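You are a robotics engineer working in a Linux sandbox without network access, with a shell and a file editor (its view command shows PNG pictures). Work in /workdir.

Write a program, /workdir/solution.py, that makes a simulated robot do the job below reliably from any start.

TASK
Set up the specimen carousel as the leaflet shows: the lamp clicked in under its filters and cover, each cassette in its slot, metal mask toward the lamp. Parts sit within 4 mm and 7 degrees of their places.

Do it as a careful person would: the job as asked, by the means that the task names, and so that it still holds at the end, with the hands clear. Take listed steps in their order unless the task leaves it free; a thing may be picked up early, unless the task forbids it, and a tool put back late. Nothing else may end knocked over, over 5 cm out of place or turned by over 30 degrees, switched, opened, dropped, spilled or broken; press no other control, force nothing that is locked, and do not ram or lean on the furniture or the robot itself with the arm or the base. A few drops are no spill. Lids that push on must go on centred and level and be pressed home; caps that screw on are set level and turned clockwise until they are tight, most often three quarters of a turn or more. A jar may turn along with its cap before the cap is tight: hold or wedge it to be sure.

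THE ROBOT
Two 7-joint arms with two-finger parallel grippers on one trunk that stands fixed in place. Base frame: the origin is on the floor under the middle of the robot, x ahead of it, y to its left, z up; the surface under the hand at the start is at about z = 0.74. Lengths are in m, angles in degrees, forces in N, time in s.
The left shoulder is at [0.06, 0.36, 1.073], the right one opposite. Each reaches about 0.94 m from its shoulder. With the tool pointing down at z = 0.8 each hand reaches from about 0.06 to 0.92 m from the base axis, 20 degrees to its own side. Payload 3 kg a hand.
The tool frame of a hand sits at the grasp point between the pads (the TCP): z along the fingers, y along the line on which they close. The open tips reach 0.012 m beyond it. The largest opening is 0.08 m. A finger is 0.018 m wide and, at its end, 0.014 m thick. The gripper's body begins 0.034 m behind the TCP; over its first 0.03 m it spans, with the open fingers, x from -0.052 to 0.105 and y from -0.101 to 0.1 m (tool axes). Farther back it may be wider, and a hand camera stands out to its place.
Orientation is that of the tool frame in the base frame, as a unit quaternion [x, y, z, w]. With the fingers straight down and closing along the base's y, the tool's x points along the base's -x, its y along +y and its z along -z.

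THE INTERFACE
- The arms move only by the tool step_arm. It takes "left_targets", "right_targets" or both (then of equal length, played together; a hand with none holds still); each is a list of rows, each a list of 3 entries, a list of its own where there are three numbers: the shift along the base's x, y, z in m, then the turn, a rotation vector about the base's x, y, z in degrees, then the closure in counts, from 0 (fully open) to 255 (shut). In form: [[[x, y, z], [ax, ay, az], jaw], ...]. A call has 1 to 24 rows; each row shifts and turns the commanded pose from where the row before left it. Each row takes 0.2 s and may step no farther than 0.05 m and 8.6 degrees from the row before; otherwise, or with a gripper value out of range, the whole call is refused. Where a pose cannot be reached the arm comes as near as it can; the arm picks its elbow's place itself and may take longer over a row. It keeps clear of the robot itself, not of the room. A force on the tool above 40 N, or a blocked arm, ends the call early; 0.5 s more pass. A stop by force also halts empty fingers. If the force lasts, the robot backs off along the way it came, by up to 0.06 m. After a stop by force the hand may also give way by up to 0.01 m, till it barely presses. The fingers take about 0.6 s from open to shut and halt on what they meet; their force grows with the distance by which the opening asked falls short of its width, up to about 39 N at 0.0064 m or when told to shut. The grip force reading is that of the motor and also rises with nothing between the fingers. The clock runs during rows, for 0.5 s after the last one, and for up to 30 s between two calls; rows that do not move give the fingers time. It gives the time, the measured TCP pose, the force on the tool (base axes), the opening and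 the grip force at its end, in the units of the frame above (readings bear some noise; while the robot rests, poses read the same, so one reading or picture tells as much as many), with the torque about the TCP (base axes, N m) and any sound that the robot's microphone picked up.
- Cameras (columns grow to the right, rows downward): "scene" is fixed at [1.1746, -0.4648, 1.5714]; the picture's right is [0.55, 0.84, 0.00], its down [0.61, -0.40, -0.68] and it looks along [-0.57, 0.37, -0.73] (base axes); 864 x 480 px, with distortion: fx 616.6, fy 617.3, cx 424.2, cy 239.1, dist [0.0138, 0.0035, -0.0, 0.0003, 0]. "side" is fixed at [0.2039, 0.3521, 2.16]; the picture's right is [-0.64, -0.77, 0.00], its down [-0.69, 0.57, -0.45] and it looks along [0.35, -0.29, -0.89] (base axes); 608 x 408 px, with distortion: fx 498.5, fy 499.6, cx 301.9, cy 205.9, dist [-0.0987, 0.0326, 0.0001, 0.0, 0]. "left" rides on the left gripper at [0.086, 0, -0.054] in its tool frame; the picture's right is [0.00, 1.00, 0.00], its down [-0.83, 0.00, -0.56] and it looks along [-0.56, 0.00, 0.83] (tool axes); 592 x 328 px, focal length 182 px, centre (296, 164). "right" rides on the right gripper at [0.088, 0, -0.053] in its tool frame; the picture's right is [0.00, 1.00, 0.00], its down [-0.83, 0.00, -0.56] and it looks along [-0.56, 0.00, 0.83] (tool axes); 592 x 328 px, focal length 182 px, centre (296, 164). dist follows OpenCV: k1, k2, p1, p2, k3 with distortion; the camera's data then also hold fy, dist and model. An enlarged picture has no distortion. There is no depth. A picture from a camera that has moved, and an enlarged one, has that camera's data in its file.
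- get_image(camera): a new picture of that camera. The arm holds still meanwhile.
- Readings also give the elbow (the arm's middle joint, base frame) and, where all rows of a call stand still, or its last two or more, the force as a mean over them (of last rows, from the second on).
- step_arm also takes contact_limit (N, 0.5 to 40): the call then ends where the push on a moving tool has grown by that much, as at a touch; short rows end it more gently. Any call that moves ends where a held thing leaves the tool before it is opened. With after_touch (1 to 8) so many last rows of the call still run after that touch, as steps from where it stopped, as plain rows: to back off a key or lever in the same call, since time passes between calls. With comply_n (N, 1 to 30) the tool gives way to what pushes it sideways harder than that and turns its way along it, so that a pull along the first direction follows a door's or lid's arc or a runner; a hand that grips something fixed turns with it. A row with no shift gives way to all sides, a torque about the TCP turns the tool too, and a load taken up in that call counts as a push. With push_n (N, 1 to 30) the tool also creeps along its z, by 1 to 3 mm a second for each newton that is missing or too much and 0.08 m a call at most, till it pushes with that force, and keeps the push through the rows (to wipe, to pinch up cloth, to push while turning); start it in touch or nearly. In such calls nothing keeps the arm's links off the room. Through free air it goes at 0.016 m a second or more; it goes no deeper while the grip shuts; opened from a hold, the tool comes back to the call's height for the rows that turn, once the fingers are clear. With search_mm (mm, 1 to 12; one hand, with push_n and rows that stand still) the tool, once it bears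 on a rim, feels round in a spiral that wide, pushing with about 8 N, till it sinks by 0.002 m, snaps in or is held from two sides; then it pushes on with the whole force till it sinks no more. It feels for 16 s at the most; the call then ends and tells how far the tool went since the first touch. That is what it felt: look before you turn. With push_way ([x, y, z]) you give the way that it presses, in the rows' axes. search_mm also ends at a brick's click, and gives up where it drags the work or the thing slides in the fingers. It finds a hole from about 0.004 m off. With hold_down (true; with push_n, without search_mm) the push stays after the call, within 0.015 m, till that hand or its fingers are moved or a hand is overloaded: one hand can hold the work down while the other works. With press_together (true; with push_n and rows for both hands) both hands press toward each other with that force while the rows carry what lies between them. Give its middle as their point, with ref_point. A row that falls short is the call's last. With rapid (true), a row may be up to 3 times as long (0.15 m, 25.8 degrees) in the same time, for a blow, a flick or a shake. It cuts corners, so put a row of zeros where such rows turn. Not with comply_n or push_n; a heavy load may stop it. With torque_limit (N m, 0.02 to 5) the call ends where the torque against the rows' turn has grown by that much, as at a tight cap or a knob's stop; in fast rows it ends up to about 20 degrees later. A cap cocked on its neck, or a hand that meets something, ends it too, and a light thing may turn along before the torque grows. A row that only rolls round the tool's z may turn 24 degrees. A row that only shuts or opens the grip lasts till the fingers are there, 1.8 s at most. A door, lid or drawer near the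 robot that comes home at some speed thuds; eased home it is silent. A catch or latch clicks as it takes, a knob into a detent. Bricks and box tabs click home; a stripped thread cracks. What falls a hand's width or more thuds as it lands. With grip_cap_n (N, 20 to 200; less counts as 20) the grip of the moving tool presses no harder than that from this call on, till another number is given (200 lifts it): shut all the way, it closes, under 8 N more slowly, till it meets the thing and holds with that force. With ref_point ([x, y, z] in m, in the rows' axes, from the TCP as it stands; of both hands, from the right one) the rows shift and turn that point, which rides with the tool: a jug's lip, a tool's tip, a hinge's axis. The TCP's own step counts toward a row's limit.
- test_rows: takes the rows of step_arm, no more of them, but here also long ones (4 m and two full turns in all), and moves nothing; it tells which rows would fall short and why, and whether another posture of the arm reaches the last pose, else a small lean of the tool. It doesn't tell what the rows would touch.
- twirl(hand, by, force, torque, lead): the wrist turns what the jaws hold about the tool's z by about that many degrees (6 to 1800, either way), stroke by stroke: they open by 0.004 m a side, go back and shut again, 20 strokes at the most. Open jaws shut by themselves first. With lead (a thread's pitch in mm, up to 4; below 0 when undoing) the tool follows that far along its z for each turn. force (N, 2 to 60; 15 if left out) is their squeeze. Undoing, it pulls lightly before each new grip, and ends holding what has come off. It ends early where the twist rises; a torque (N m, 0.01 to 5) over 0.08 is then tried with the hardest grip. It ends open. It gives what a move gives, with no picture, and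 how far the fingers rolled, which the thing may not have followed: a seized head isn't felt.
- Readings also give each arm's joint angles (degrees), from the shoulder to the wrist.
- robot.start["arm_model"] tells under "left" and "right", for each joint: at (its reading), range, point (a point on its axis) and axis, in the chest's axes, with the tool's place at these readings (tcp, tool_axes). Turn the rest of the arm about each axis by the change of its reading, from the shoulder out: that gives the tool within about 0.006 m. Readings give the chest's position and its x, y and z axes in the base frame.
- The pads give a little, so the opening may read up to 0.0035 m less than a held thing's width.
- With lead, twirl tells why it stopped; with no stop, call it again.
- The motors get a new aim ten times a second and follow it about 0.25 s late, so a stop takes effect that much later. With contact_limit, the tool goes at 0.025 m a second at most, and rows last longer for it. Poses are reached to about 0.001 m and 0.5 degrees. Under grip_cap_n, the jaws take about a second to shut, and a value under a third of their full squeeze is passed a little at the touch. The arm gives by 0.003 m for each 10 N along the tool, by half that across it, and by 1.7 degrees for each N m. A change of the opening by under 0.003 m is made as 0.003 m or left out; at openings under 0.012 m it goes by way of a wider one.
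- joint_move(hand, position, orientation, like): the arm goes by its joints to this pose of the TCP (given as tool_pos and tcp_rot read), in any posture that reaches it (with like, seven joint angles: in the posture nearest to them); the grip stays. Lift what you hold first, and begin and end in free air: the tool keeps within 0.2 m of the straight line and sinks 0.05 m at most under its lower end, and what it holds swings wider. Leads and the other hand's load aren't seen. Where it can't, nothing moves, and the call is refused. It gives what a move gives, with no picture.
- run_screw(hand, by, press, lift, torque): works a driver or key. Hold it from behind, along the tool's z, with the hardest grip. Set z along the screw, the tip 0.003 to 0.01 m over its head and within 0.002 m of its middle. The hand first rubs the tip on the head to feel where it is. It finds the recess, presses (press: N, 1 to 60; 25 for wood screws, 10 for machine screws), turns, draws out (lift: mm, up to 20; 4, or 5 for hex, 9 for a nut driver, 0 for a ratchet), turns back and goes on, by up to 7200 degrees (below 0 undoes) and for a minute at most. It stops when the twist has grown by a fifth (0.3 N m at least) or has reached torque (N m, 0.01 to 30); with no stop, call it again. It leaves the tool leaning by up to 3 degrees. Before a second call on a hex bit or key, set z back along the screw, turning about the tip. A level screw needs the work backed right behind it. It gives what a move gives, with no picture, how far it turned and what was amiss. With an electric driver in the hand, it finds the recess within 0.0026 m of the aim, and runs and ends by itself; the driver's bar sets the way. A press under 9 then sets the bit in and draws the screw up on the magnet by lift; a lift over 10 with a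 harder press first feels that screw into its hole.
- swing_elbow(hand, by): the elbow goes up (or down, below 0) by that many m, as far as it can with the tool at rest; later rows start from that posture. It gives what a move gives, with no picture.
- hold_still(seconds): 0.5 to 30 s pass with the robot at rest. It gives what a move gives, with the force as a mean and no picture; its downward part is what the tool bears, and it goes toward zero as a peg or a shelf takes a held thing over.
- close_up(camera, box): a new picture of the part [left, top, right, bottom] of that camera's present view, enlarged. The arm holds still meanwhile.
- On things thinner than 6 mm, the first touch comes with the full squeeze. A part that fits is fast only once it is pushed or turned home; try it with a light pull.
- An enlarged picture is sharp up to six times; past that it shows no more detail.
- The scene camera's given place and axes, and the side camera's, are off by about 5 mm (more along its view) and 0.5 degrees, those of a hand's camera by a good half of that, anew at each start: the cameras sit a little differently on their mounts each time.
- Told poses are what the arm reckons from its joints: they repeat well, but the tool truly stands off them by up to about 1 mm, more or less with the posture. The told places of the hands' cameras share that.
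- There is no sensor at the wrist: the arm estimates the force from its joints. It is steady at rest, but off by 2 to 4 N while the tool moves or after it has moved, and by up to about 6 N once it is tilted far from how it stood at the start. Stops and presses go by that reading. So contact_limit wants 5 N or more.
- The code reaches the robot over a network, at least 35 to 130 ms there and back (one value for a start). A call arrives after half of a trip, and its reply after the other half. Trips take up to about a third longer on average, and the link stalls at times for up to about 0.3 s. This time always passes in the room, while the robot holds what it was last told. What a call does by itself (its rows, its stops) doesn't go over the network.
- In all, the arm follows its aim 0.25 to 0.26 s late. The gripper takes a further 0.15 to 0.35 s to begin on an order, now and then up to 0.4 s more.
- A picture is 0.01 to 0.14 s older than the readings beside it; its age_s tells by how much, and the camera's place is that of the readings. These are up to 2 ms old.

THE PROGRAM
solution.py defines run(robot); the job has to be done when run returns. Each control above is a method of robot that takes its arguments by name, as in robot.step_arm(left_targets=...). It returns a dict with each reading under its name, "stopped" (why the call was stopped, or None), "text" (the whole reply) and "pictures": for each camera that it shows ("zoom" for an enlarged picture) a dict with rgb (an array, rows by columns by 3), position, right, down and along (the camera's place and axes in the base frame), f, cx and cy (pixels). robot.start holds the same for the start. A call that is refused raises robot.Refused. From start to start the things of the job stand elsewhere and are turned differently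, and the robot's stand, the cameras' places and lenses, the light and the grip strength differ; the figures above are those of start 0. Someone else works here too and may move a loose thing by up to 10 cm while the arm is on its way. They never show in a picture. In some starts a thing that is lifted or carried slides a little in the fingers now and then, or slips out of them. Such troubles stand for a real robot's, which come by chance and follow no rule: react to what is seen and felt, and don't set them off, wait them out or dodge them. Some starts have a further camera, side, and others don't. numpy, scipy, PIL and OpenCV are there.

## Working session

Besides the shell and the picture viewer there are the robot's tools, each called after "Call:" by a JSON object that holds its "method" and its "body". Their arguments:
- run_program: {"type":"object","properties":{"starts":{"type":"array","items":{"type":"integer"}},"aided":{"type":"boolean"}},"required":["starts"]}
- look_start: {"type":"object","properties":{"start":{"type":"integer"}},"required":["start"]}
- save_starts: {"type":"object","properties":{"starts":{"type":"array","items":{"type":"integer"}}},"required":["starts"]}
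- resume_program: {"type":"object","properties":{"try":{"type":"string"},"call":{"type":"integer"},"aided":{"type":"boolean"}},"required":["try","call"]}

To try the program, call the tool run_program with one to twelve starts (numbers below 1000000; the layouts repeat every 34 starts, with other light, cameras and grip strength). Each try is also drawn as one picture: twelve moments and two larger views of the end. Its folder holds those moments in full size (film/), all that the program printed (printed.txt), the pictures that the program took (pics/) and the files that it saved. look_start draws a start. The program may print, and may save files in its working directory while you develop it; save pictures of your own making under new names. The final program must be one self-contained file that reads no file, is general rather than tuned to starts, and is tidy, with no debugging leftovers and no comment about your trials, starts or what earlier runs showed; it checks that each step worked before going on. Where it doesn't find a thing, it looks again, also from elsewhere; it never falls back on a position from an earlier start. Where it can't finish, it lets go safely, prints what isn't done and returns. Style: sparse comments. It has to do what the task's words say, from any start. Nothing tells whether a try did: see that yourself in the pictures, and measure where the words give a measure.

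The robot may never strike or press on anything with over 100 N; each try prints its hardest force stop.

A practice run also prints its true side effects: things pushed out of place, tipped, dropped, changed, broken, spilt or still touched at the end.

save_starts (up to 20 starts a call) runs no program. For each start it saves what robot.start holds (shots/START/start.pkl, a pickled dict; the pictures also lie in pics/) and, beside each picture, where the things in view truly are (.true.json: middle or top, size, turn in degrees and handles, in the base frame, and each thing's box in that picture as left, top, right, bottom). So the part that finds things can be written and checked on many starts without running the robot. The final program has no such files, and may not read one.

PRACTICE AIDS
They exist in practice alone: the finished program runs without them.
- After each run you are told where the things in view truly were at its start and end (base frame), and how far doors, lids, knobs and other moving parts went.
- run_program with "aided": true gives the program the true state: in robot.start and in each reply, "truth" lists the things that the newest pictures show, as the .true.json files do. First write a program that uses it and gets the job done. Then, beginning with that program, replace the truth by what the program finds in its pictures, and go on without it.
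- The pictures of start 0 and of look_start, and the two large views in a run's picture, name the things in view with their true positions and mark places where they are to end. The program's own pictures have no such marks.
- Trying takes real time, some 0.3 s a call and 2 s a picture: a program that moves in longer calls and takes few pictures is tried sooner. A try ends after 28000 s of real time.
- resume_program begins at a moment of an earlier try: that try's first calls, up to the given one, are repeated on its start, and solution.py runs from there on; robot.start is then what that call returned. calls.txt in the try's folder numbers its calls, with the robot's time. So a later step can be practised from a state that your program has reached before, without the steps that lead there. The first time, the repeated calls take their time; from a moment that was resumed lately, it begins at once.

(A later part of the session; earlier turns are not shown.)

```bash
cd /workdir; cat src/g_job.py
```

```text
# ---------------------------------------------------------------- the job

# the leaflet: the cassettes counterclockwise from the red pointer, and the order in which they go in
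RING = ("black", "red", "green", "yellow", "purple", "orange", "blue", "pink", "teal")
ORDER = ("green", "red", "black", "orange", "purple", "yellow", "teal", "pink", "blue")
TRIES = 8


def blanket(height):
    return box((300, 1400), 1200, (0, height / MM))


class Job:
    def __init__(self, robot):
        self.arms = left, right = [Arm(robot, name) for name in ("left", "right")]
        left.other, right.other = right, left
        self.carousel = Part("carousel", carousel_shape())
        self.leaflet = Part("leaflet", leaflet_shape())
        self.rack = Part("rack", rack_shape())
        self.tower = [Part("lamp", lamp_shape(), pose(44 * MM * Z), 14, push=20),
                      Part("narrow filter", filter_shape("amber", 16.4, 95), pose(42 * MM * Z), 16),
                      Part("wide filter", filter_shape("sky", 25.5, 113), pose(34 * MM * Z), 9),
                      Part("cover", cover_shape(), pose(139 * MM * Z), 8)]
        self.cassettes = [Part(colour + " cassette", cassette_shape(colour),
                               SLOTS[RING.index(colour)] @ pose(34 * MM * Z) @ turn(Z, 180), 16) for colour in ORDER]
        self.parts = self.tower + self.cassettes
        self.things = [self.carousel, self.leaflet, self.rack] + self.parts
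        self.cloth, self.ground = join(), np.zeros((2, *GRID.shape[:2]))
        self.surveys = 0

    # ------------------------------------------------------------ getting about

    def loose(self, *but):
        held = [arm.held for arm in self.arms]
        return [part for part in self.parts if part.pose is not None and not part.seated and part not in [*held, *but]]

    def known(self, *but):
        return [thing for thing in self.things if thing.sure and thing not in but]

    def obstacles(self, *but):
        but = [arm.held for arm in self.arms] + list(but)
        return join(TABLE_TOP, *[thing.boxes for thing in self.things if thing not in but])

    def airspace(self):
        """What a hand keeps clear of on its way; it stays high until the tall things are found."""
        tall = self.carousel.sure and self.leaflet.pose is not None
        return join(self.obstacles(), blanket(TABLE + (0.04 if self.surveys and tall else 0.14 if tall else 0.28)))

    def go(self, arm, q):
        """Brings the arm to a posture, with the other arm out of the way unless that holds something."""
        if not arm.other.held:
            self.park(arm.other)
        if not self.travel(arm, q):
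            arm.shift(0.05 * Z)
            if not self.travel(arm, q):
                raise Trouble(f"no clear way for the {arm.name} arm")

    def travel(self, arm, q):
        if np.abs(q - arm.q).max() < 0.01:
            return True
        route = arm.route(q, join(self.airspace(), arm.other.boxes()))
        for posture in () if route is None else route:
            arm.swing_to(posture)
        return route is not None

    def park(self, arm):
        rest = np.r_[arm.rest[:6], np.clip(arm.q[6], -1.2, 1.2)]
        if np.abs(rest - arm.q).max() > 0.1 and not self.travel(arm, rest):
            arm.shift(0.05 * Z)
            self.travel(arm, rest)

    def withdraw(self):
        """After a mishap: opens the empty hands and draws them back from whatever they are near."""
        for arm in self.arms:
            try:
                if arm.shut and not arm.held:
                    arm.release()
                if clearance(arm.boxes(), join(self.airspace(), arm.other.boxes()))[0] < 0.015:
                    arm.line(raised(arm.tool, 0.05) if arm.held else backed(arm.tool, 0.05), touch=15)
            except Trouble as trouble:
                print(trouble)

    # ------------------------------------------------------------ looking

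    def in_the_way(self, arm):
        return join(arm.tool @ hand_boxes(arm.opening), arm.other.boxes(rigid=hand_boxes(arm.other.opening)))

    def look(self, arm, *points):
        return arm.camera.shoot(np.vstack(points), self.in_the_way(arm))

    def face(self, arm, point, towards, tilt, distance, lift=20):
        """Brings the camera to look at a point from above; whether that could be done."""
        along = heading(towards) * np.sin(np.radians(tilt)) - Z * np.cos(np.radians(tilt))
        axes = aligned(along, -heading(towards)) @ turn(Y, lift)[:3, :3]
        tool = pose(point - distance * along - axes @ arm.camera.mount[:3, 3], axes)
        postures, cost = follow(arm, [tool[None]], hand_boxes(arm.opening), self.airspace(), 0.015)
        try:
            if np.isfinite(cost[0]):
                self.go(arm, postures[0, 0])
        except Trouble as trouble:
            print(trouble)
            return False
        return np.isfinite(cost[0])

    def ring(self, arm, centre, distance=0.46):
        """Pictures of the table from four sides; from other sides each time."""
        turned = (37 * self.surveys + 45) % 90 - 45
        centre = np.r_[min(centre[0], 0.68), centre[1], TABLE + 0.01]
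        return [arm.camera.panorama(self.in_the_way(arm)) for towards in (80, 0, -90, -180)
                if self.face(arm, centre, (towards + turned) * arm.side, 24, distance)]

    def rings(self):
        return [view for arm in self.arms if not arm.held for view in self.ring(arm, (0.63, 0.23 * arm.side))]

    def set_carousel(self, at):
        self.carousel.place(pose(np.r_[at[:2, 3], TABLE]) @ turn(Z, azimuth(at[:3, 0])))
        for part in self.parts:
            if part.seated:
                part.place(self.carousel.pose @ part.seat)

    def calibrate(self, views):
        """Finds how the cameras truly sit on the hands, from near views of the carousel."""
        views = list(views)
        for arm in self.arms[::-1]:
            for towards, tilt in ((-150, 30), (-45, 40), (60, 30)):
                if self.face(arm, self.carousel.middle, towards * arm.side, tilt, 0.25):
                    views.append(self.look(arm, self.carousel.middle + CUBE * (0.08, 0.08, 0.01)))
        self.set_carousel(Fit(self.carousel.shape, self.carousel.pose, views, join(), UPRIGHT,
                              reaches=(7, 5, 4, 3, 2, 1.2, 0.8), cameras=[arm.camera for arm in self.arms]).pose)

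    def begin(self):
        for arm in self.arms:
            arm.shift(Z * max(0, TABLE + 0.34 - arm.tool[2, 3]))
        views = []
        for self.surveys in range(3):
            views += self.rings()
            for arm in self.arms:
                arm.camera.balance([view for view in views if view.camera is arm.camera])
            self.seek([self.carousel, self.leaflet], views)
            if self.carousel.sure and self.leaflet.sure:
                break
        self.surveys = 0
        if self.carousel.sure:
            self.calibrate(views)
            self.take_stock(views)

    def seek(self, things, views):
        """Searches the views for those of the things whose place isn't known; the clearest are settled first."""
        for count, good in ((8000, certain), (24000, certain), (24000, likely), (8000, possible)):
            for thing in things:
                if thing is self.rack:
                    self.seek_rack(views, count)
                elif not thing.sure and (good is not possible or thing in self.parts):
                    fit = self.likeliest(thing, views, count, thing.ghosts if good is possible else ())
                    if fit and good(fit):
                        (self.set_carousel if thing is self.carousel else thing.place)(fit.pose)

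    def likeliest(self, thing, views, count, ghosts):
        best = None
        for shape in thing.shape.guises:
            hints = join([] if thing.pose is None else thing.pose)
            if thing in self.cassettes and shape.upright and self.rack.sure:
                hints = join(hints, self.rack.pose @ RACK_STANDS)
            if not best or best.merit < 0.2:
                fit = Finder(shape, views, self.known()).anywhere(AREA, count, ghosts, hints)
                best = max(filter(None, (best, fit)), key=lambda fit: fit.merit, default=None)
        return best

    def seek_rack(self, views, count):
        """The rack is the blue tray among the cassettes."""
        middles = [part.middle for part in self.loose() if part in self.cassettes]
        if middles and not self.rack.sure:
            middle = np.median(middles, 0) if self.rack.pose is None else self.rack.middle
            fit = Finder(self.rack.shape, views, self.known()).anywhere(around(middle, 0.2), count)
            if fit and fit.quality > 0.25:
                self.rack.place(fit.pose)

    def recheck(self, thing, views):
        """Follows a thing that may have shifted, if the views show it."""
        fit = Finder(thing.looks, views, self.known(thing)).near(thing.pose)
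        if not borne_out(fit):
            thing.sure = thing.sure and fit.count <= 120 * len(views) ** 0.5
        elif len(views) > 1 or thing.off(fit.pose, 2 * MM if thing is self.rack else 3 * MM, 4):
            thing.place(fit.pose)

    def take_stock(self, views):
        colours = table_colours(views)
        self.ground = np.where(np.isnan(colours), self.ground, colours)
        self.cloth = cloth_boxes(self.ground[0])
        for thing in self.loose() + [self.rack]:
            if thing.sure:
                self.recheck(thing, views)
        held = [arm.held for arm in self.arms]
        order = [self.carousel] + self.cassettes[:-1] + self.tower + self.cassettes[-1:] + [self.rack]
        self.seek([thing for thing in order if thing not in held], views)
        self.surveys += 1

    def look_for(self, thing):
        """Looks round where a thing was last, then over the whole table."""
        free = [arm for arm in self.arms if not arm.held]
        for arm in self.arms:
            if arm.held:
                self.park(arm)
        if thing.last_seen is not None:
            arm = max(free, key=lambda arm: arm.side * thing.last_seen[1])
            self.take_stock(self.ring(arm, thing.last_seen, 0.38))
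        if not thing.sure:
            self.take_stock(self.rings())
        if not thing.sure:
            raise Trouble(f"the {thing.name} wasn't found")

    def sight(self, part, views):
        """Measures a part where it lies."""
        finder = Finder(part.looks, views, self.known(part))
        fit = finder.along(finder.near(part.pose), NEARBY)
        if not borne_out(fit) or fit.latest < 0.4 * fit.quality:
            part.sure = False
            part.ghosts.append(part.pose)
            raise Trouble(f"the {part.name} isn't where it was")
        part.place(fit.pose)

    def sight_load(self, arm, *views):
        """Measures how the hand holds its part, from its own view or the given ones; whether that could be done."""
        part = arm.held
        views = views or [self.look(arm, apply(part.pose, part.shape.corners))]
        fit = Finder(part.shape, views, self.known(part)).in_hand(arm.tool @ arm.taken, arm.tool)
        seen = fit.quality > (0.08 if part is self.tower[-1] else 0.2)  # the fingers hide most of the cover
        if seen:
            part.place(pose(fit.slips.get(views[0], 0 * Z)) @ fit.pose)
            arm.grip = inverse(arm.tool) @ part.pose
            if len(views) > 1 or part.off(arm.tool @ arm.taken, 3 * MM, 3):
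                arm.taken = arm.grip
        return seen

    def confirm_load(self, arm, *views):
        if not self.sight_load(arm, *views):
            arm.check(arm.pause())
            arm.held.sure = False
            raise Trouble(f"the {arm.held.name} can't be made out in the {arm.name} hand")

    def sight_carousel(self, arm, view):
        """The carousel's pose as this view has it."""
        known = self.known(self.carousel, *[part for part in self.parts if part.seated])
        finder = Finder(self.carousel.shape, [view], self.known(self.carousel))
        fit = finder.best([self.carousel.pose], LEVEL)
        if fit.quality < (0.3 if self.carousel.off(fit.pose, 2.5 * MM, 1.5) else 0.18):
            wide = arm.camera.panorama(self.in_the_way(arm))
            fit = Finder(self.carousel.shape, [wide], known).anywhere(around(self.carousel.middle, 0.22))
            self.carousel.sure = False
            if fit and likely(fit):
                self.set_carousel(fit.pose)
            raise Trouble("the carousel isn't where it was")
        self.set_carousel(fit.pose)
        return fit.pose

    # ------------------------------------------------------------ picking up

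    def seating_grips(self, arm, part):
        found = part.shape.grips[part.shape.grips["seats"]]
        found["cost"] += seat_tracks(arm, part, found["tool"], self.carousel.pose @ part.seat, self.obstacles(part))[2]
        return found

    def laying_grips(self, part):
        found = part.shape.grips
        found = found[angle((part.shape.laid[:, None] @ found["tool"])[..., :3, 2], -Z).min(0) < 35]
        return found[found["cost"] < found["cost"].min() + 1.2]

    def plan_pick(self, part, ends, fixed):
        """The best way to pick a part up, so that it gets into one of the arms' end grips:
        the cost, the arm, the grip, the room beside each finger and the postures; or None."""
        found, rooms = approachable(part, fixed, self.cloth)
        too_far = np.all([arm.chain.beyond(part.pose @ found["tool"]) for arm in self.arms], 0)
        best = np.argsort(found["cost"] - 10 * found["seats"] + 100 * too_far)[:250]
        found, rooms = found[best], rooms[best]
        plans = []
        for arm in self.arms if len(found) else ():
            own, others = ends[arm], ends[arm.other]
            others = others[np.argsort(others["cost"])[:12]]
            same = np.abs(found["tool"][:, None] - own["tool"]).max((2, 3)) < 1e-6
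            direct = np.where(same, own["cost"], np.inf).min(1)
            passed = HANDOVER + (crowding(found["tool"], others["tool"], found["width"].max()) + others["cost"]).min(1)
            cost = found["cost"] + np.minimum(DETOUR, np.minimum(direct, passed))
            tools = part.pose @ found["tool"]
            some = np.argsort(cost + 100 * arm.chain.beyond(tools))[:80]
            postures, strain = follow(arm, [tools[some], backed(tools[some])], join(), fixed, 5 * MM)
            cost = cost[some] + strain + travel(arm, postures[:, -1])
            k = cost.argmin()
            plans.append((cost[k], arm, found[some[k]], rooms[some[k]], postures[k]))
        return min((plan for plan in plans if np.isfinite(plan[0])), key=lambda plan: plan[0], default=None)

    def plan_nudge(self, part, ends, fixed, limit):
        """The best push that brings the cost of a pick under a limit: the arm, its track and the part's; or None."""
        plan = None
        for kind, point, way, length, lays in nudges(part, fixed):
            pushed = Part(part.name, part.shape).place(lays[-1])
< truncated lines 296-432 >
...=0.005, touch=10)
        arm.shift(0.025 * (part.pose[:3, 2] if part.stands else Z), step=0.006)
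        arm.shift(0.045 * Z, step=0.015)
        if self.by_cloth(lay @ part.shape.boxes, 0.012):
            self.untangle(arm, lay)
        self.sight_load(arm)

    def wedged(self, part):
        """Whether a cassette lies flat between two of the rack's holders, whose gap is a little less than its width."""
        if part not in self.cassettes or self.rack.pose is None:
            return False
        local = inverse(self.rack.pose) @ part.pose
        x, _, z = apply(local, np.outer([0.02, 0.098], Z)).T
        return (np.abs(np.abs(x) - 37.5 * MM).max() < 4 * MM and z.min() < 0.019 and abs(local[2, 1]) < 0.15
                and abs(apply(local, part.shape.middle)[1]) < 0.135)

    def by_cloth(self, boxes, gap):
        return clearance(raised(boxes, 0.015)[None], self.cloth, 0.05)[0] < gap

    def trails_cloth(self, arm):
        """Whether the other hand, looking from the side, sees cloth hang from the held part."""
        below = apply(arm.held.pose, arm.held.shape.corners)
        below[:, 2] = below[:, 2].min() - 0.025
        towards = azimuth(below[0] - (0.45, -0.15 * arm.side, 0))
        if not any(self.face(arm.other, below.mean(0), towards + by, 75, distance, 34)
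                   for distance in (0.45, 0.6) for by in (0, 25, -25)):
            return False
        view = self.look(arm.other, below.mean(0) + CUBE * (0.1, 0.1, 0.05))
        across = below.mean(0) + np.arange(-0.08, 0.08, MM)[:, None] * view.pose[:3, 0]
        return (MATCH[PAINT["teal"], colour_codes(view.colours(view.project(across)[None]))] > 0.5).sum() > 8

    def untangle(self, arm, lay):
        """Cloth can catch on a part that lay in it. It is shaken off over its own place, the caught end down."""
        part, low, before = arm.held, None, arm.tool
        heap = np.average(self.cloth[:, :3, 3], 0, self.cloth[:, 1, 1])
        near, far = sorted([0 * Z, part.shape.height * Z], key=lambda end: size(apply(lay, end) - heap))
        arm.shift(0.08 * Z)
        for stroke in (0.148, 0.148, 0.22, 0.22, 0.22, 0.29, 0.29):
            if not self.trails_cloth(arm):
                break
            if low is None:
                end, way = apply(part.pose, near), unit(part.pose[:3, :3] @ (near - far))
                spot = apply(lay, near) + 0.045 * unit(heap - apply(lay, near))
                spot[2] = TABLE + 0.08
                tools = pose(spot) @ turn(unit(np.cross(Z, way)), np.arange(45, -1, -15)) @ pose(-end) @ arm.tool
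                _, cost = follow(arm, [tools, raised(tools, 0.15)], join(), self.obstacles(), MM)
                low = tools[np.isfinite(cost).argmax()] if np.isfinite(cost).any() else before
                for other in self.loose():
                    other.sure = other.sure and not self.by_cloth(other.boxes, 0.03)
            arm.line(low)
            arm.shake(stroke)
            arm.line(raised(low, 0.1))

    # ------------------------------------------------------------ passing on and putting down

    def hand_over(self, giver, takes):
        """Passes the held part to the other hand; whether there was a way."""
        plan = meeting(giver, takes, self.airspace())
        if not plan:
            return False
        (grip, gives, gets), part, taker = plan, giver.held, giver.other
        self.go(giver, gives[0])
        taker.set_jaws(grip["width"] + 16 * MM)
        self.go(taker, gets[-1])
        for distance in (BACK, 0.03):
            tool = part.pose @ grip["tool"]
            if distance < BACK:
                taker.line(backed(tool, distance))
            corners = apply(part.pose, part.shape.corners)
            self.confirm_load(giver, self.look(taker, corners), self.look(giver, corners))
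            if differ(tool, part.pose @ grip["tool"], 0.012, 12):
                raise Trouble(f"the {part.name} has shifted in the {giver.name} hand")
        tool = part.pose @ grip["tool"]
        taker.line(backed(tool, 0.016))
        taker.line(tool, step=0.004, touch=7)
        for short in (0, 2 * MM, 3.5 * MM):
            if short:
                taker.line(backed(tool, short))
            if apart(backed(tool, short), taker.tool)[0] < 3 * MM and taker.grasp(grip["width"]):
                break
            taker.set_jaws(grip["width"] + 16 * MM)
        else:
            taker.line(backed(taker.tool))
            part.sure = False
            raise Trouble(f"the {taker.name} hand missed the {part.name}")
        giver.release(6 * MM)
        part.pose = backed(taker.tool, -short) @ inverse(grip["tool"])
        taker.hold(part)
        giver.line(backed(giver.tool), step=0.02)
        corners = apply(part.pose, part.shape.corners)
        self.sight_load(taker, self.look(taker, corners), self.look(giver, corners))
        return True

    def free_spots(self):
        """Bare places on the table, those in both arms' reach first."""
        spots = GRID[11:56:3, 20:-20:3].reshape(-1, 3)
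        taken = np.vstack([GRID[self.ground[1] <= 0.5]] + [part.middle for part in self.loose()])
        spots = spots[size(spots[:, None, :2] - taken[:, :2]).min(1) > 0.075]
        room = clearance(pose(spots)[:, None] @ drum(75, (2, 150)), self.obstacles()[1:], 0.05)
        order = np.argsort(size((spots - (0.42, 0, TABLE)) * (1.3, 1, 0)) - 2 * room)
        return spots[order][room[order] > 0][:60]

    def put_down(self, arm):
        """Puts the held part on a free place; whether there was one."""
        plan = resting_track(arm, self.free_spots(), join(self.obstacles(), self.seats(self.parts)))
        if not plan:
            return False
        (tool, postures), part, grip = plan, arm.held, arm.grip
        self.go(arm, postures[-1])
        if part.sure and self.sight_load(arm) and not differ(grip, arm.grip, 5 * MM, 6):
            arm.line(raised(tool, 0.02))
        if not arm.line(raised(tool, 0.005), step=0.004, touch=6)["stopped"]:
            arm.line(raised(tool, -0.008 if part.shape.is_round else 1.5 * MM), step=0.0012, touch=6)
        arm.release()
        part.place(part.pose)
        arm.line(backed(arm.tool, 0.02), step=0.01)
        arm.shift(0.06 * Z)
        self.sight(part, [self.look(arm, apply(part.pose, part.shape.corners))])
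        return True

    # ------------------------------------------------------------ seating

    def line_up(self, arm, turned):
        """The tool's pose that puts the held part on its seat, from one picture of both."""
        part = arm.held
        place = self.carousel.pose @ part.seat
        view = self.look(arm, apply(part.pose, part.shape.corners), apply(place, CUBE * (0.03, 0.03, 0)),
                         self.carousel.middle + CUBE * (0.04, 0.04, 0))
        self.confirm_load(arm, view)
        goal = self.sight_carousel(arm, view) @ part.seat @ turned @ inverse(arm.grip)
        if size((goal - arm.tool)[:2, 3]) > 0.02 or apart(goal, arm.tool)[1] > 8:
            raise Trouble(f"the {part.name} has shifted in the hand")
        return goal

    def seat(self, arm):
        """Sets the held part in its place; whether the arm reaches it with this grip."""
        part = arm.held
        (turned,), (postures,), (cost,) = seat_tracks(arm, part, inverse(arm.grip)[None],
                                                      self.carousel.pose @ part.seat, self.obstacles())
        if not np.isfinite(cost) or angle(arm.grip[:3, 2], -Z) > 40:
            return False
        self.go(arm, postures[-1])
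        goal = self.line_up(arm, turned)
        hover = (arm.tool - goal)[2, 3]
        arm.line(raised(goal, hover))
        try:
            arm.line(raised(goal, part.mouth + 7 * MM), step=0.005, touch=9)
            for height in (5, 4):
                goal = self.line_up(arm, turned)
                arm.line(raised(goal, part.mouth + height * MM), touch=9)
            self.press_home(arm, goal)
        except Trouble:
            if arm.held:
                arm.shift(Z * (hover - (arm.tool - goal)[2, 3]), step=0.01)
            raise
        self.leave(arm, turned)
        return True

    def leave(self, arm, turned):
        """Lets go of a part on its seat, and sets it upright again if it comes to lean."""
        part, found = arm.held, arm.held.shape.grips
        grip = found[np.abs(found["tool"] @ arm.grip - np.eye(4)).sum((1, 2)).argmin()]
        for again in (True, True, False):
            place = self.carousel.pose @ part.seat
            goal = place @ turned @ inverse(arm.grip)
            if size((goal - arm.tool)[:2, 3]) > 0.7 * MM and part in self.cassettes:
                arm.line(raised(goal, (arm.tool - goal)[2, 3]), step=0.002, touch=8)
            arm.release()
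            arm.line(backed(arm.tool, 0.02), step=0.007)
            arm.shift(0.04 * Z)
            view = self.inspect(arm, part)
            if not (again and part in self.cassettes and part.sure and part.off(place, 2.7 * MM, 3.5)
                    and not part.off(place, 5 * MM, 7)):
                break
            self.close_on(arm, part, grip, [view])
        if not part.sure or not self.settle(part):
            self.look_for(part)
            if not self.settle(part):
                part.sure = True
                raise Trouble(f"the {part.name} doesn't sit right")

    def press_home(self, arm, goal):
        part = arm.held

        def to_go():
            return (arm.tool - goal)[2, 3]

        def press(force):
            return arm.line(raised(goal, -(4 + 0.7 * force) * MM), step=0.002, touch=force)["text"]

        sounds = press(part.push)
        if to_go() > 0.4 * part.mouth:
            part.misses.append(goal)
            if len(part.misses) % 2:
                raise Trouble(f"the {part.name} didn't go in")
            reply = arm.pause(4, push_n=part.push + 3, search_mm=4, push_way=[0, 0, -1])
            arm.check(reply)
            sounds += reply["text"]
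        if to_go() > 0.4 * part.mouth:
            raise Trouble(f"the {part.name} didn't go home")
        if part is self.tower[0] and "heard" not in sounds and "heard" not in press(32):
            raise Trouble(f"the {part.name} didn't click in")

    def inspect(self, arm, part):
        """Measures how a part stands on its seat; gives the view."""
        place = self.carousel.pose @ part.seat
        view = self.look(arm, apply(place, part.shape.corners), self.carousel.middle + CUBE * (0.05, 0.05, 0))
        part.place(place)
        part.place(self.sight_carousel(arm, view) @ part.seat)
        fit = Finder(part.looks, [view], self.known(part)).near(part.pose)
        part.place(fit.pose)
        part.sure = fit.quality > 0.2
        return view

    def settle(self, part):
        """Counts a part as seated if it was seen in its place."""
        place = self.carousel.pose @ part.seat
        part.seated = part.sure = not part.off(place, 3.8 * MM, 6)
        if part.seated:
            part.place(place)
        return part.seated

    # ------------------------------------------------------------ the whole

    def move(self, part, waiting=()):
        """Brings a part to its seat, or aside if other parts are waiting for it to be out of their way."""
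        if not self.carousel.sure:
            self.look_for(self.carousel)
        laying = self.laying_grips(part)
        ends = {arm: laying if waiting else self.seating_grips(arm, part) for arm in self.arms}
        if not any(arm.held is part for arm in self.arms):
            if not part.sure:
                self.look_for(part)
            self.pick(part, ends, list(waiting))
        for _ in range(4):
            arm, = [arm for arm in self.arms if arm.held is part]
            if not waiting and self.seat(arm):
                return
            if not waiting and self.hand_over(arm, ends[arm.other]):
                continue
            if self.put_down(arm):
                return
            if not self.hand_over(arm, laying):
                break
        raise Trouble(f"no way on with the {part.name}")

    def let_go(self, keep=None):
        """Puts down what the hands hold."""
        for arm in self.arms:
            if arm.held and not (arm.held is keep and keep.sure):
                self.move(arm.held, [self.carousel])

    def seats(self, parts):
        return join(*[self.carousel.pose @ part.seat @ part.shape.boxes for part in parts])

    def make_room(self):
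        """Puts aside the parts that would be hard to get at by their turn, when the carousel has filled."""
        for part in self.loose():
            ahead = [other for other in self.parts[:self.parts.index(part)] if not other.seated]
            if ahead and part.sure and (part.vetted is None or part.off(part.vetted, 8 * MM, 8)):
                bare, ends = self.obstacles(*self.loose()), dict.fromkeys(self.arms, self.laying_grips(part))
                now, then = [(self.plan_pick(part, ends, fixed) or [30])[0]
                             for fixed in (bare, join(bare, self.seats(ahead)))]
                if then > min(max(now + 1, 4), 9) and (then > now or size(part.middle - self.carousel.middle) < 0.3):
                    self.move(part, [self.carousel])
                else:
                    part.vetted = part.pose

    def install(self, part):
        for arm in self.arms:
            arm.chain.shunned.clear()
        for attempt in range(TRIES):
            if part.seated:
                return
            try:
                self.let_go(keep=part)
                if attempt < 3 and not any(arm.held for arm in self.arms):
                    self.make_room()
                self.move(part)
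            except Trouble as trouble:
                print(trouble)
                self.withdraw()

    def work(self):
        self.begin()
        for _ in range(2):
            for part in self.parts:
                below = self.tower[:self.tower.index(part)] if part in self.tower else []
                if self.carousel.pose is not None and all(other.seated for other in below):
                    self.install(part)

    def set_free(self, arm):
        """Empties a hand, if need be by lowering its load right where it is, and takes it out of the way."""
        if arm.held:
            arm.shift(Z * (TABLE - arm.tool[2, 3]), step=0.005, touch=6)
            arm.release()
            arm.line(backed(arm.tool), touch=15)
        self.park(arm)

    def finish(self):
        for step in (self.let_go, self.let_go, *[lambda arm=arm: self.set_free(arm) for arm in self.arms]):
            try:
                step()
            except Trouble as trouble:
                print(trouble)
                self.withdraw()
        missing = [part.name for part in self.parts if not part.seated]
        print("Not done: " + ", ".join(missing) if missing else "The carousel is set up.")


def run(robot):
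    job = Job(robot)
    try:
        job.work()
    except Trouble as trouble:
        print(trouble)
    job.finish()
```

```bash
cd /workdir; sed -n 290,436p src/g_job.py
```

```text
    def plan_nudge(self, part, ends, fixed, limit):
        """The best push that brings the cost of a pick under a limit: the arm, its track and the part's; or None."""
        plan = None
        for kind, point, way, length, lays in nudges(part, fixed):
            pushed = Part(part.name, part.shape).place(lays[-1])
            tracks = [(*pushing_track(arm, part, point, way, length, fixed, self.cloth), arm) for arm in self.arms]
            cost, tools, posture, arm = min(tracks, key=lambda track: track[0])
            cost = NUDGE + cost / 2 + 10 * length + 3 * self.by_cloth(pushed.boxes, 0)
            cost += sum(setback for tried, setback in part.pushes if tried == kind)
            pick = cost < limit and self.plan_pick(pushed, ends, fixed)
            if pick and pick[0] + cost < limit:
                limit, plan = pick[0] + cost, (kind, arm, posture, tools, lays)
        return plan

    def blocker(self, part, ends, waiting):
        """A loose part that lies on this one or keeps the hands from it; or None."""
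        others = self.loose(part, *waiting)
        on_top = [other for other in others if covers(other, part)]
        if on_top:
            return max(on_top, key=lambda other: other.middle[2])
        plan = self.plan_pick(part, ends, self.obstacles(part))
        if plan and plan[0] < 7:
            return None
        free = self.plan_pick(part, ends, self.obstacles(part, *others))
        if not free or plan and plan[0] < free[0] + 4:
            return None
        tool = part.pose @ free[2]["tool"]
        hand = join(tool, backed(tool, 0.03), backed(tool))[:, None] @ hand_boxes(free[2]["width"] + 2 * free[3])
        return min(others, key=lambda other: clearance(hand, other.boxes).min())

    def examine(self, arm, part, doubted):
        """Measures a part and its neighbours from near by; gives the view, unless all had to be looked for anew."""
        wide = self.look(arm, part.middle + CUBE * (0.11, 0.11, 0.01))
        views = [self.look(arm, apply(part.pose, part.shape.corners), part.middle + CUBE * 0.03)]
        self.sight(part, views)
        neighbours = [other for other in self.loose(part) + [self.rack] if other.sure
                      and size((other.middle - part.middle)[:2]) < 0.06 + other.shape.radius]
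        for other in neighbours:
            self.recheck(other, [wide])
        if all(other.sure or other in doubted for other in neighbours):
            return views
        doubted += neighbours
        self.take_stock(self.ring(arm, part.middle, 0.38))
        return []

    def nudge(self, part, ends, waiting, limit):
        """Pushes a lying cassette to where the fingers get at it better, or puts aside what hinders that;
        whether there was a way."""
        if part not in self.cassettes or abs(part.pose[2, 0]) < 0.6 or len(part.pushes) >= 6:
            return False
        others = self.loose(part, *waiting)
        for fixed in (self.obstacles(part), self.obstacles(part, *others))[:1 + bool(others)]:
            plan = self.plan_nudge(part, ends, fixed, limit)
            if plan:
                break
        else:
            return False
        (kind, arm, posture, tools, lays), before = plan, part.pose
        swept = join(join(tools, raised(tools, 0.04))[:, None] @ hand_boxes(0), lays[5:, None] @ part.shape.boxes)
        hindrance = min(others, key=lambda other: clearance(swept[None], other.boxes)[0], default=None)
        if len(fixed) < len(self.obstacles(part)) and clearance(swept[None], hindrance.boxes)[0] < 0:
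            self.move(hindrance, waiting + [part])
            return True
        self.go(arm, posture)
        if self.examine(arm, part, []) and not part.off(before, 4 * MM, 6):
            part.pushes.append((kind, 1.5))
            rack = self.rack.pose
            self.push(arm, part.pose @ inverse(before) @ tools)
            part.place(lays[-1])
            part.sure, part.misses, part.ghosts = False, [], []
            self.look_for(part)
            if rack is not None and self.rack.off(rack, 8 * MM, 4):
                part.pushes[-1] = kind, np.inf
        return True

    def push(self, arm, tools):
        start, end = tools[0], pose((tools[-1] - tools[0])[:3, 3] * (1, 1, 0))
        arm.set_jaws(0)
        arm.line(raised(start, 0.025), touch=10, must=True)
        if arm.line(start, step=0.004, touch=6)["stopped"]:
            arm.shift(0.7 * MM * Z)
        if (arm.tool - start)[2, 3] < 3 * MM:
            arm.line(end @ arm.tool, step=0.005, touch=8)
            arm.shift(-3 * MM * unit(end[:3, 3]), touch=8)
        arm.shift(0.06 * Z)
        arm.set_jaws(0.04)

    def pick(self, part, ends, waiting):
        """Picks a part up, having put aside what is in the way."""
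        views, doubted, pushable = [], [], True
        for _ in range(20):
            blocker = self.blocker(part, ends, waiting)
            if blocker:
                self.move(blocker, waiting + [part])
                views = []
                continue
            plan = self.plan_pick(part, ends, self.obstacles(part))
            if pushable and (not plan or views and plan[2]["cost"] > AWKWARD):
                pushable = self.nudge(part, ends, waiting, plan[0] if plan else np.inf)
                if pushable:
                    views = []
                    continue
            if not plan:
                part.sure = False
                raise Trouble(f"no hand gets at the {part.name}")
            _, arm, grip, room, postures = plan
            gap, tilt = apart(backed(part.pose @ grip["tool"]), arm.tool)
            arm.set_jaws(grip["width"] + 2 * room)
            if views and views[-1].camera is arm.camera and gap < 0.03 and tilt < 20:
                break
            self.go(arm, postures[-1])
            views = self.examine(arm, part, doubted)
        else:
            raise Trouble(f"the {part.name} doesn't come free")
        self.close_on(arm, part, grip, views)
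        self.lift_out(arm)

    def close_on(self, arm, part, grip, views):
        if differ(backed(part.pose @ grip["tool"]), arm.tool, 4 * MM, 3):
            arm.line(backed(part.pose @ grip["tool"]))
        arm.line(backed(part.pose @ grip["tool"], 0.03), touch=10, must=True)
        before = part.pose
        self.sight(part, views[-1:] + [self.look(arm, apply(part.pose, part.shape.corners))])
        if part.off(before, 6 * MM, 8):
            raise Trouble(f"the {part.name} has shifted")
        tool = part.pose @ grip["tool"]
        arm.line(backed(tool, 0.024))
        if arm.line(tool, step=0.004, touch=7)["stopped"]:
            arm.line(backed(arm.tool, 0.7 * MM))
        if (tool - arm.tool)[:3, 3] @ tool[:3, 2] > grip["spare"] + 0.5 * MM or not arm.grasp(grip["width"]):
            part.misses.append(tool)
            part.sure = len(part.misses) % 3 > 0
            raise Trouble(f"the fingers missed the {part.name}")
        arm.hold(part)

    def lift_out(self, arm):
        part, lay = arm.held, arm.held.pose
        if not part.stands:
            rise, slide = way_out(arm, join(self.obstacles(), self.cloth))
            if slide.any():
                arm.shift(rise, step=0.005)
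                arm.shift(slide, step=0.005, touch=10)
        arm.shift(0.025 * (part.pose[:3, 2] if part.stands else Z), step=0.006)
        arm.shift(0.045 * Z, step=0.015)
        if self.by_cloth(lay @ part.shape.boxes, 0.012):
            self.untangle(arm, lay)
```

```bash
cd /workdir; cat src/e_vision.py
```

```text
# ---------------------------------------------------------------- finding and measuring

COVERED = 150
AREA = np.array([[0.28, -0.72], [1.02, 0.72]])


class Judge:
    """Scores poses of a shape by how its spots land on their paints. A spot that may be covered neither fits nor
    misses, but the telling paint has to show where no known thing and no large patch of it explains it."""

    def __init__(self, shape, views, known):
        self.views = views
        groups = shape.groups + [[("", *row[1:]) for row in shape.telling]]
        rows = [(g, *row) for g, group in enumerate(groups) for row in group]
        names = sorted({row[1] for row in rows})
        self.points, self.normals = (np.float32(np.concatenate([row[k] for row in rows])) for k in (2, 3))
        group, layer, weight = np.concatenate(
            [[(g, names.index(paint), w)] * len(points) for g, paint, points, _, w in rows]).T
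        self.layer = layer.astype(np.int32)
        self.weights = np.float32((group[:, None] == np.arange(len(groups))) * weight[:, None])
        self.powers = np.r_[np.full(len(shape.groups), 1 / len(shape.groups)), 0.3]
        self.maps = []
        for view in views:
            covered = view.cover(join(view.blockers, *[part.boxes[part.shape.underlay:] for part in known]))
            floor = np.uint8(COVERED * np.maximum(covered, view.paint_map("teal") / 255 * ("teal" not in names)))
            layers = []
            for name in names:
                paint = name or shape.telling[0][0]
                layer = np.maximum(view.paint_map(paint), floor * bool(name))
                if paint in PAINT:
                    taken = view.cover(join(view.blockers, *[part.pose @ boxes for part in known for other, boxes
                                                             in part.shape.painted if ALIKE[other, PAINT[paint]]]))
                    if not name and paint in ("black", "ink", "teal", "metal"):
                        taken |= cv2.dilate(cv2.blur(layer, (121, 121)), np.ones((61, 61))) > 170
                        taken = cv2.dilate(np.uint8(taken), np.ones((5, 5))) > 0 if paint == "metal" else taken
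                    layer[taken] = np.minimum(layer[taken], COVERED if name else 30)
                layers.append(layer)
            self.maps.append(np.array(layers))

    def __call__(self, poses, only=None):
        hits = np.zeros((len(poses), self.weights.shape[1]), np.float32)
        seen = hits + 0.15 * self.weights.sum(0)
        for view, maps in zip(self.views, self.maps):
            if only not in (None, view):
                continue
            T = np.float32(inverse(view.pose) @ poses)
            x, y, z = (T[:, k, :3] @ self.points.T + T[:, k, 3:] for k in range(3))
            eye = inverse(T)[:, :3, 3].astype(np.float32)
            facing = unit(eye) @ self.normals.T + np.float32(size(self.normals) == 0)
            centre, f = np.float32((view.centre + 0.5) * view.shrink), np.float32(view.f * view.shrink)
            z = f / np.maximum(z, 0.01)
            u, v = (x * z + centre[0]).astype(np.int32), (y * z + centre[1]).astype(np.int32)
            _, height, width = maps.shape
            weight = np.clip(2.5 * facing - 0.25, 0, 1) * ((u > 0) & (u < width) & (v > 0) & (v < height))
            found = maps.take((self.layer * height + v) * width + u, mode="clip")
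            hits += (found * weight) @ self.weights / 255
            seen += weight @ self.weights
        return np.prod((hits / seen + 0.05) ** self.powers, axis=1)


def guesses(shape, view, found, area, count):
    """Poses at rest that put a spot of the shape's telling paint on a pixel of that paint."""
    rows, columns = np.nonzero(found > COVERED)
    rays = view.rays((np.c_[columns, rows] + 0.5) / view.shrink - 0.5)
    ground = view.eye + rays * (TABLE + 0.03 - view.eye[2]) / np.minimum(rays[:, 2:], -1e-3)
    chance = ((ground[:, :2] > area[0]) & (ground[:, :2] < area[1])).all(1) * 1.0
    if not chance.any():
        return join()
    chance /= cv2.blur(found, (31, 31))[rows, columns] + 30.0
    chance *= cv2.blur(view.paint_map("metal"), (31, 31))[rows, columns] + 10.0
    rays = rays[RANDOM.choice(len(rays), count, p=chance / chance.sum())]
    kinds = RANDOM.choice(len(shape.rests), count, p=[rest[0] for rest in shape.rests])
    _, tilt, roll, spread, low, high = np.array(shape.rests, float)[kinds].T
    roll += 180 * RANDOM.integers(2, size=count) + 1.5 * spread * RANDOM.normal(size=count)
    poses = turn(Z, 360 * RANDOM.random(count)) @ turn(Y, tilt + spread * RANDOM.normal(size=count)) @ turn(Z, roll)
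    points = np.concatenate([row[1] for row in shape.telling])
    lever = (poses[:, :3, :3] @ (points[RANDOM.integers(len(points), size=count)] - shape.middle)[..., None])[..., 0]
    height = TABLE + RANDOM.uniform(low, high) * MM + lever[:, 2]
    middle = view.eye + rays * ((height - view.eye[2]) / rays[:, 2])[:, None] - lever
    poses[:, :3, 3] = middle - poses[:, :3, :3] @ shape.middle
    return poses


def distinct(shape, poses, scores, count, gap=0.012, crowd=99):
    """The best poses, leaving out those close to a better one, and with no more than `crowd` in any one place."""
    marks = apply(poses, shape.middle + [(0, 0, shape.height / 2), (0, 0, -shape.height / 2), (0.01, 0, 0)])
    order, kept = np.argsort(-scores)[:6000], []
    company = np.zeros(len(poses))
    while len(order) and len(kept) < count:
        kept.append(order[0])
        away = size(marks[order] - marks[order[0]])
        company[order] += away[:, 2] < 0.05
        order = order[(away[:, :3 - shape.is_round].max(1) > gap) & (company[order] < crowd)]
    return poses[kept], scores[kept]


def climb(shape, judge, poses, steps, tries=20):
    """Improves each pose by random steps of the given sizes (m)."""
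    freedom = np.minimum(shape.leeway / FREE, 1) * [1, 1, 0.7, 1.5, 1.5, 1] / ([1] * 3 + [shape.radius] * 3)
    for step in steps:
        moves = RANDOM.normal(size=(len(poses), tries, 6)) * freedom * step
        moves *= RANDOM.random(moves.shape) < 0.6
        moves[:, 0] = 0
        middles = pose(apply(poses, shape.middle[None]))
        trials = middles @ twist(moves) @ inverse(middles) @ poses[:, None]
        if not shape.upright:
            trials[:, 1:4] = poses[:, None] @ shape.flips[1:]
            lowest = (trials[..., 2, :3] @ shape.corners.T).min(-1) + trials[..., 2, 3]
            trials[..., 2, 3] += np.maximum(0, TABLE - 3 * MM - lowest)
        scores = judge(trials.reshape(-1, 4, 4)).reshape(-1, tries)
        poses = trials[np.arange(len(poses)), scores.argmax(1)]
    return poses, scores.max(1)


def search(shape, judge, area, count, known):
    """The few likeliest poses of a shape among the known boxes."""
    poses = [join()]
    for view, maps in zip(judge.views, judge.maps):
        tried = guesses(shape, view, maps[0], area, count)
        poses.append(tried[np.argsort(-judge(tried, view))[:count // 15]])
    poses = join(*poses)
    if not shape.upright:
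        poses = poses[clearance(pose(apply(poses, shape.middle[None])) @ box(1, 1, 1), known) > -0.012]
    if not len(poses):
        return poses
    kept = 6 + count // 5000
    poses, _ = distinct(shape, poses, judge(poses), 9 * kept, crowd=25)
    poses, _ = distinct(shape, *climb(shape, judge, poses, np.array([8, 6, 5, 4, 4, 3]) * MM), 2 * kept, crowd=6)
    poses, scores = climb(shape, judge, poses, np.array([4, 3, 3, 2, 2, 1.5, 1, 1]) * MM, 40)
    poses, scores = distinct(shape, poses, scores, kept, crowd=3)
    return poses[scores > 0.7 * scores[0]]


def outline(shape, at, view, known):
    """The points of a shape's edges that the view shows, the outward normals there, and their paints."""
    points, tangent, first, second = np.swapaxes(shape.edges, 0, 1)
    ray = apply(inverse(at), view.eye) - points
    a, b = (first * ray).sum(1), (second * ray).sum(1)
    keep = np.where(shape.crease, a > 0, a * b < 0)
    normal = unit(np.cross(tangent, ray))[keep]
    normal *= np.sign((normal * (first * ~shape.crease[:, None] + second)[keep]).sum(1))[:, None]
    points, normal, crease = apply(at, points[keep]), normal @ at[:3, :3].T, shape.crease[keep]
    shown = view.holds(view.project(points), 4)
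    others = join(known, view.blockers)
    if shown.any():
        way = unit(points[shown].mean(0) - view.eye)
        off_ray = size(np.cross(others[:, :3, 3] - view.eye, way)) - np.linalg.norm(others[:, :3, :3], axis=(1, 2))
        others = others[off_ray < size(np.cross(points[shown] - view.eye, way)).max()]
        shown[shown] = ~(hidden(view.eye, (points + 0.3 * MM * normal)[shown], at @ shape.boxes) & ~crease[shown]
                         | hidden(view.eye, points[shown], others, 1.5 * MM))
    return points[shown], normal[shown], shape.paints[keep][shown]


def edges_near(view, points, normals, paints, reach):
    """How far along each normal the picture has an edge of that paint, how good it is, and a pixel's size."""
    pixels = view.project(points)
    across = (view.project(points + 1e-4 * normals) - pixels) / 1e-4
    grain = np.maximum(1 / size(across), 0.15 * MM)
    half = int(np.ceil(max(reach / np.median(grain), 1.5) * 2))
    steps = np.arange(-half - 4, half + 5) / 2
    colours = view.colours(pixels[:, None] + (across * grain[:, None])[:, None] * steps[:, None])
    match = MATCH[paints[:, None], colour_codes(colours)]
    slope = size(colours[:, 4:] - colours[:, :-4])
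    before, here, after = slope[:, 1:-3], slope[:, 2:-2], slope[:, 3:-1]
    inside = np.maximum(match[:, :-8], match[:, 1:-7])
    light = colours.min(2)
    likely = np.where(paints[:, None] == PAINT["white"], light[:, 2:-6] > light[:, 6:-2], inside * (1 - 0.6 * match[:, 8:]))
    good = ((here >= before) & (here > after)) * here ** 2 / (here ** 2 + 18 ** 2) * likely
    best = np.arange(len(points)), (good * np.exp(-(2 * steps[4:-4] / half) ** 2)).argmax(1)
    peak = 0.5 * (after[best] - before[best]) / np.maximum(2 * here[best] - before[best] - after[best], 1e-6)
    return (steps[4:-4][best[1]] + np.clip(peak, -1, 1) / 2) * grain, good[best], grain


def rates(points, normals, frame):
    """How far the points move along their normals for a small twist in a frame."""
    normals = normals @ frame[:3, :3]
    return np.c_[normals, np.cross(apply(inverse(frame), points), normals)]


SLIDES = join([pose((x * MM, 0, z * MM)) @ turn(Y, pitch) for x in range(-15, 16, 3) for z in range(-9, 16, 3)
               for pitch in range(-39, 40, 3)])


class Fit:
    """A pose fitted to the edges in some views. Its prior is the given pose, give or take `leeway` in `frame`."""

    def __init__(self, shape, start, views, known, leeway=FREE, frame=None, reaches=(4, 3, 2, 1.2, 0.8), cameras=()):
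        frame = pose(apply(start, shape.middle)) if frame is None else frame
        views = [view for view in views if view.holds(view.project(apply(start, shape.corners))).any()]
        slip = np.full(3 * len(views), (0.6 if len(views) > 1 else 0.01) * MM)
        stiffness = 1 / np.concatenate([leeway, slip] + [spread((3, 3, 6), 0.4)] * len(cameras)) ** 2
        x = np.concatenate([np.zeros(6), 0 * slip] + [untwist(camera.offset) for camera in cameras])
        self.pose = start
        for reach in np.array(reaches) * MM:
            rows, misses, goods, grains = [np.zeros((0, len(x)))], [[]], [[]], [[]]
            for k, view in enumerate(views):
                points, normals, paints = outline(shape, self.pose, view, known)
                if len(points):
                    miss, good, grain = edges_near(view, points + x[6 + 3 * k:9 + 3 * k], normals, paints, reach)
                    rows.append(np.hstack([rates(points, normals, frame)] + [normals * (v is view) for v in views] + [
                        -rates(points, normals, view.pose) * (view.camera is camera) for camera in cameras]))
                    misses.append(miss), goods.append(good), grains.append(grain)
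            J, miss, good, grain = map(np.concatenate, (rows, misses, goods, grains))
            step = np.zeros(len(x))
            for width in (1, 0.5, 0.3, 0.3):
                noise = grain + 0.3 * MM
                weight = good / noise ** 2 / (1 + ((miss - J @ step) / (width * reach + 0.3 * grain)) ** 2)
                information = J.T @ (J * weight[:, None]) + np.diag(stiffness)
                step = np.linalg.solve(information, J.T @ (weight * miss) - stiffness * x)
            x += step
            self.pose = frame @ twist(x[:6]) @ inverse(frame) @ start
            for camera, offset in zip(cameras, x[6 + len(slip):].reshape(-1, 6)):
                camera.offset = twist(offset)
        self.count = len(miss)
        matched = good * np.exp(-((miss - J @ step) / (0.35 * MM + 0.6 * grain)) ** 2)
        self.quality = matched.sum() / (len(miss) + 15)
        self.latest = matched[len(miss) - len(misses[-1]):].sum() / (len(misses[-1]) + 15)
        self.slips = dict(zip(views, x[6:6 + len(slip)].reshape(-1, 3)))


class Finder:
    """Looks for a shape in some views, among known things. Each way gives the fit of most merit, or None."""

    def __init__(self, shape, views, known):
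        self.shape, self.views = shape, views
        self.judge = Judge(shape, views, known)
        self.boxes = join(*[part.boxes for part in known])

    def best(self, poses, leeway, frame=None, rival=None):
        fits = [Fit(self.shape, start, self.views, self.boxes, leeway, frame) for start in poses]
        for fit in fits:
            sunk = TABLE - apply(fit.pose, self.shape.corners)[:, 2].min()
            crushed = -clearance((fit.pose @ self.shape.boxes)[None], self.boxes)[0]
            clashes = not self.shape.upright and max(sunk, crushed) > 6 * MM
            fit.score = self.judge(fit.pose[None])[0] * (0.7 if clashes else 1)
            fit.merit = fit.score ** 2 * fit.quality * min(1, fit.quality / 0.3) ** 2
        if rival:
            fits = [rival] + [fit for fit in fits if fit.merit > 1.1 * rival.merit and fit.quality > rival.quality + 0.02]
        return max(fits, key=lambda fit: fit.merit, default=None)

    def along(self, fit, leeway):
        """Tries the shape slid along its axis and turned over, which long edges alone don't tell apart."""
        if not fit or not len(self.shape.variants):
            return fit
        slid = fit.pose @ self.shape.variants
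        slid, _ = distinct(self.shape, slid, self.judge(slid), 4, 0.007)
        return self.best(climb(self.shape, self.judge, slid, [1.5 * MM] * 2)[0], leeway, rival=fit)

    def near(self, at):
        fit = self.best([at], np.minimum(NEARBY, self.shape.leeway))
        if fit.quality < 0.4 and fit.count:
            starts, _ = climb(self.shape, self.judge, join(at, at, at), np.array([4, 3, 2, 2, 1]) * MM, 30)
            fit = self.best(starts, self.shape.leeway, rival=fit)
        return fit

    def anywhere(self, area=AREA, count=8000, ghosts=(), hints=()):
        poses = search(self.shape, self.judge, area, count, self.boxes)
        if len(hints):
            poses = join(poses, hints[np.argsort(-self.judge(hints))[:2]])
        poses = [at for at in poses if all(differ(at, ghost, 0.015, 20, self.shape.middle) for ghost in ghosts)]
        return self.along(self.best(poses, self.shape.leeway), self.shape.leeway)

    def in_hand(self, at, tool):
        pads = tool @ pose(5 * MM * Z)
        fit = self.best([at], self.shape.play, pads)
        slid = pads @ SLIDES @ inverse(pads) @ at
        slid, _ = distinct(self.shape, slid, self.judge(slid), 3, 0.005)
        other = self.best(slid, self.shape.play, pads, rival=fit)
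        return other if other.quality > fit.quality + 0.15 * self.shape.is_round else fit


def possible(fit):
    return fit.score > 0.42 and fit.quality > 0.2 or fit.quality > 0.42


def likely(fit):
    return fit.score > 0.55 and fit.quality > 0.24


def certain(fit):
    return fit.score > 0.55 and fit.quality > 0.29 and fit.merit > 0.125


def borne_out(fit):
    """Whether a fit that began where the thing was expected shows it to be there."""
    return fit.quality > 0.25 and fit.score > 0.25 or fit.quality > 0.42


def around(point, reach):
    return point[:2] + [[-reach], [reach]]
```

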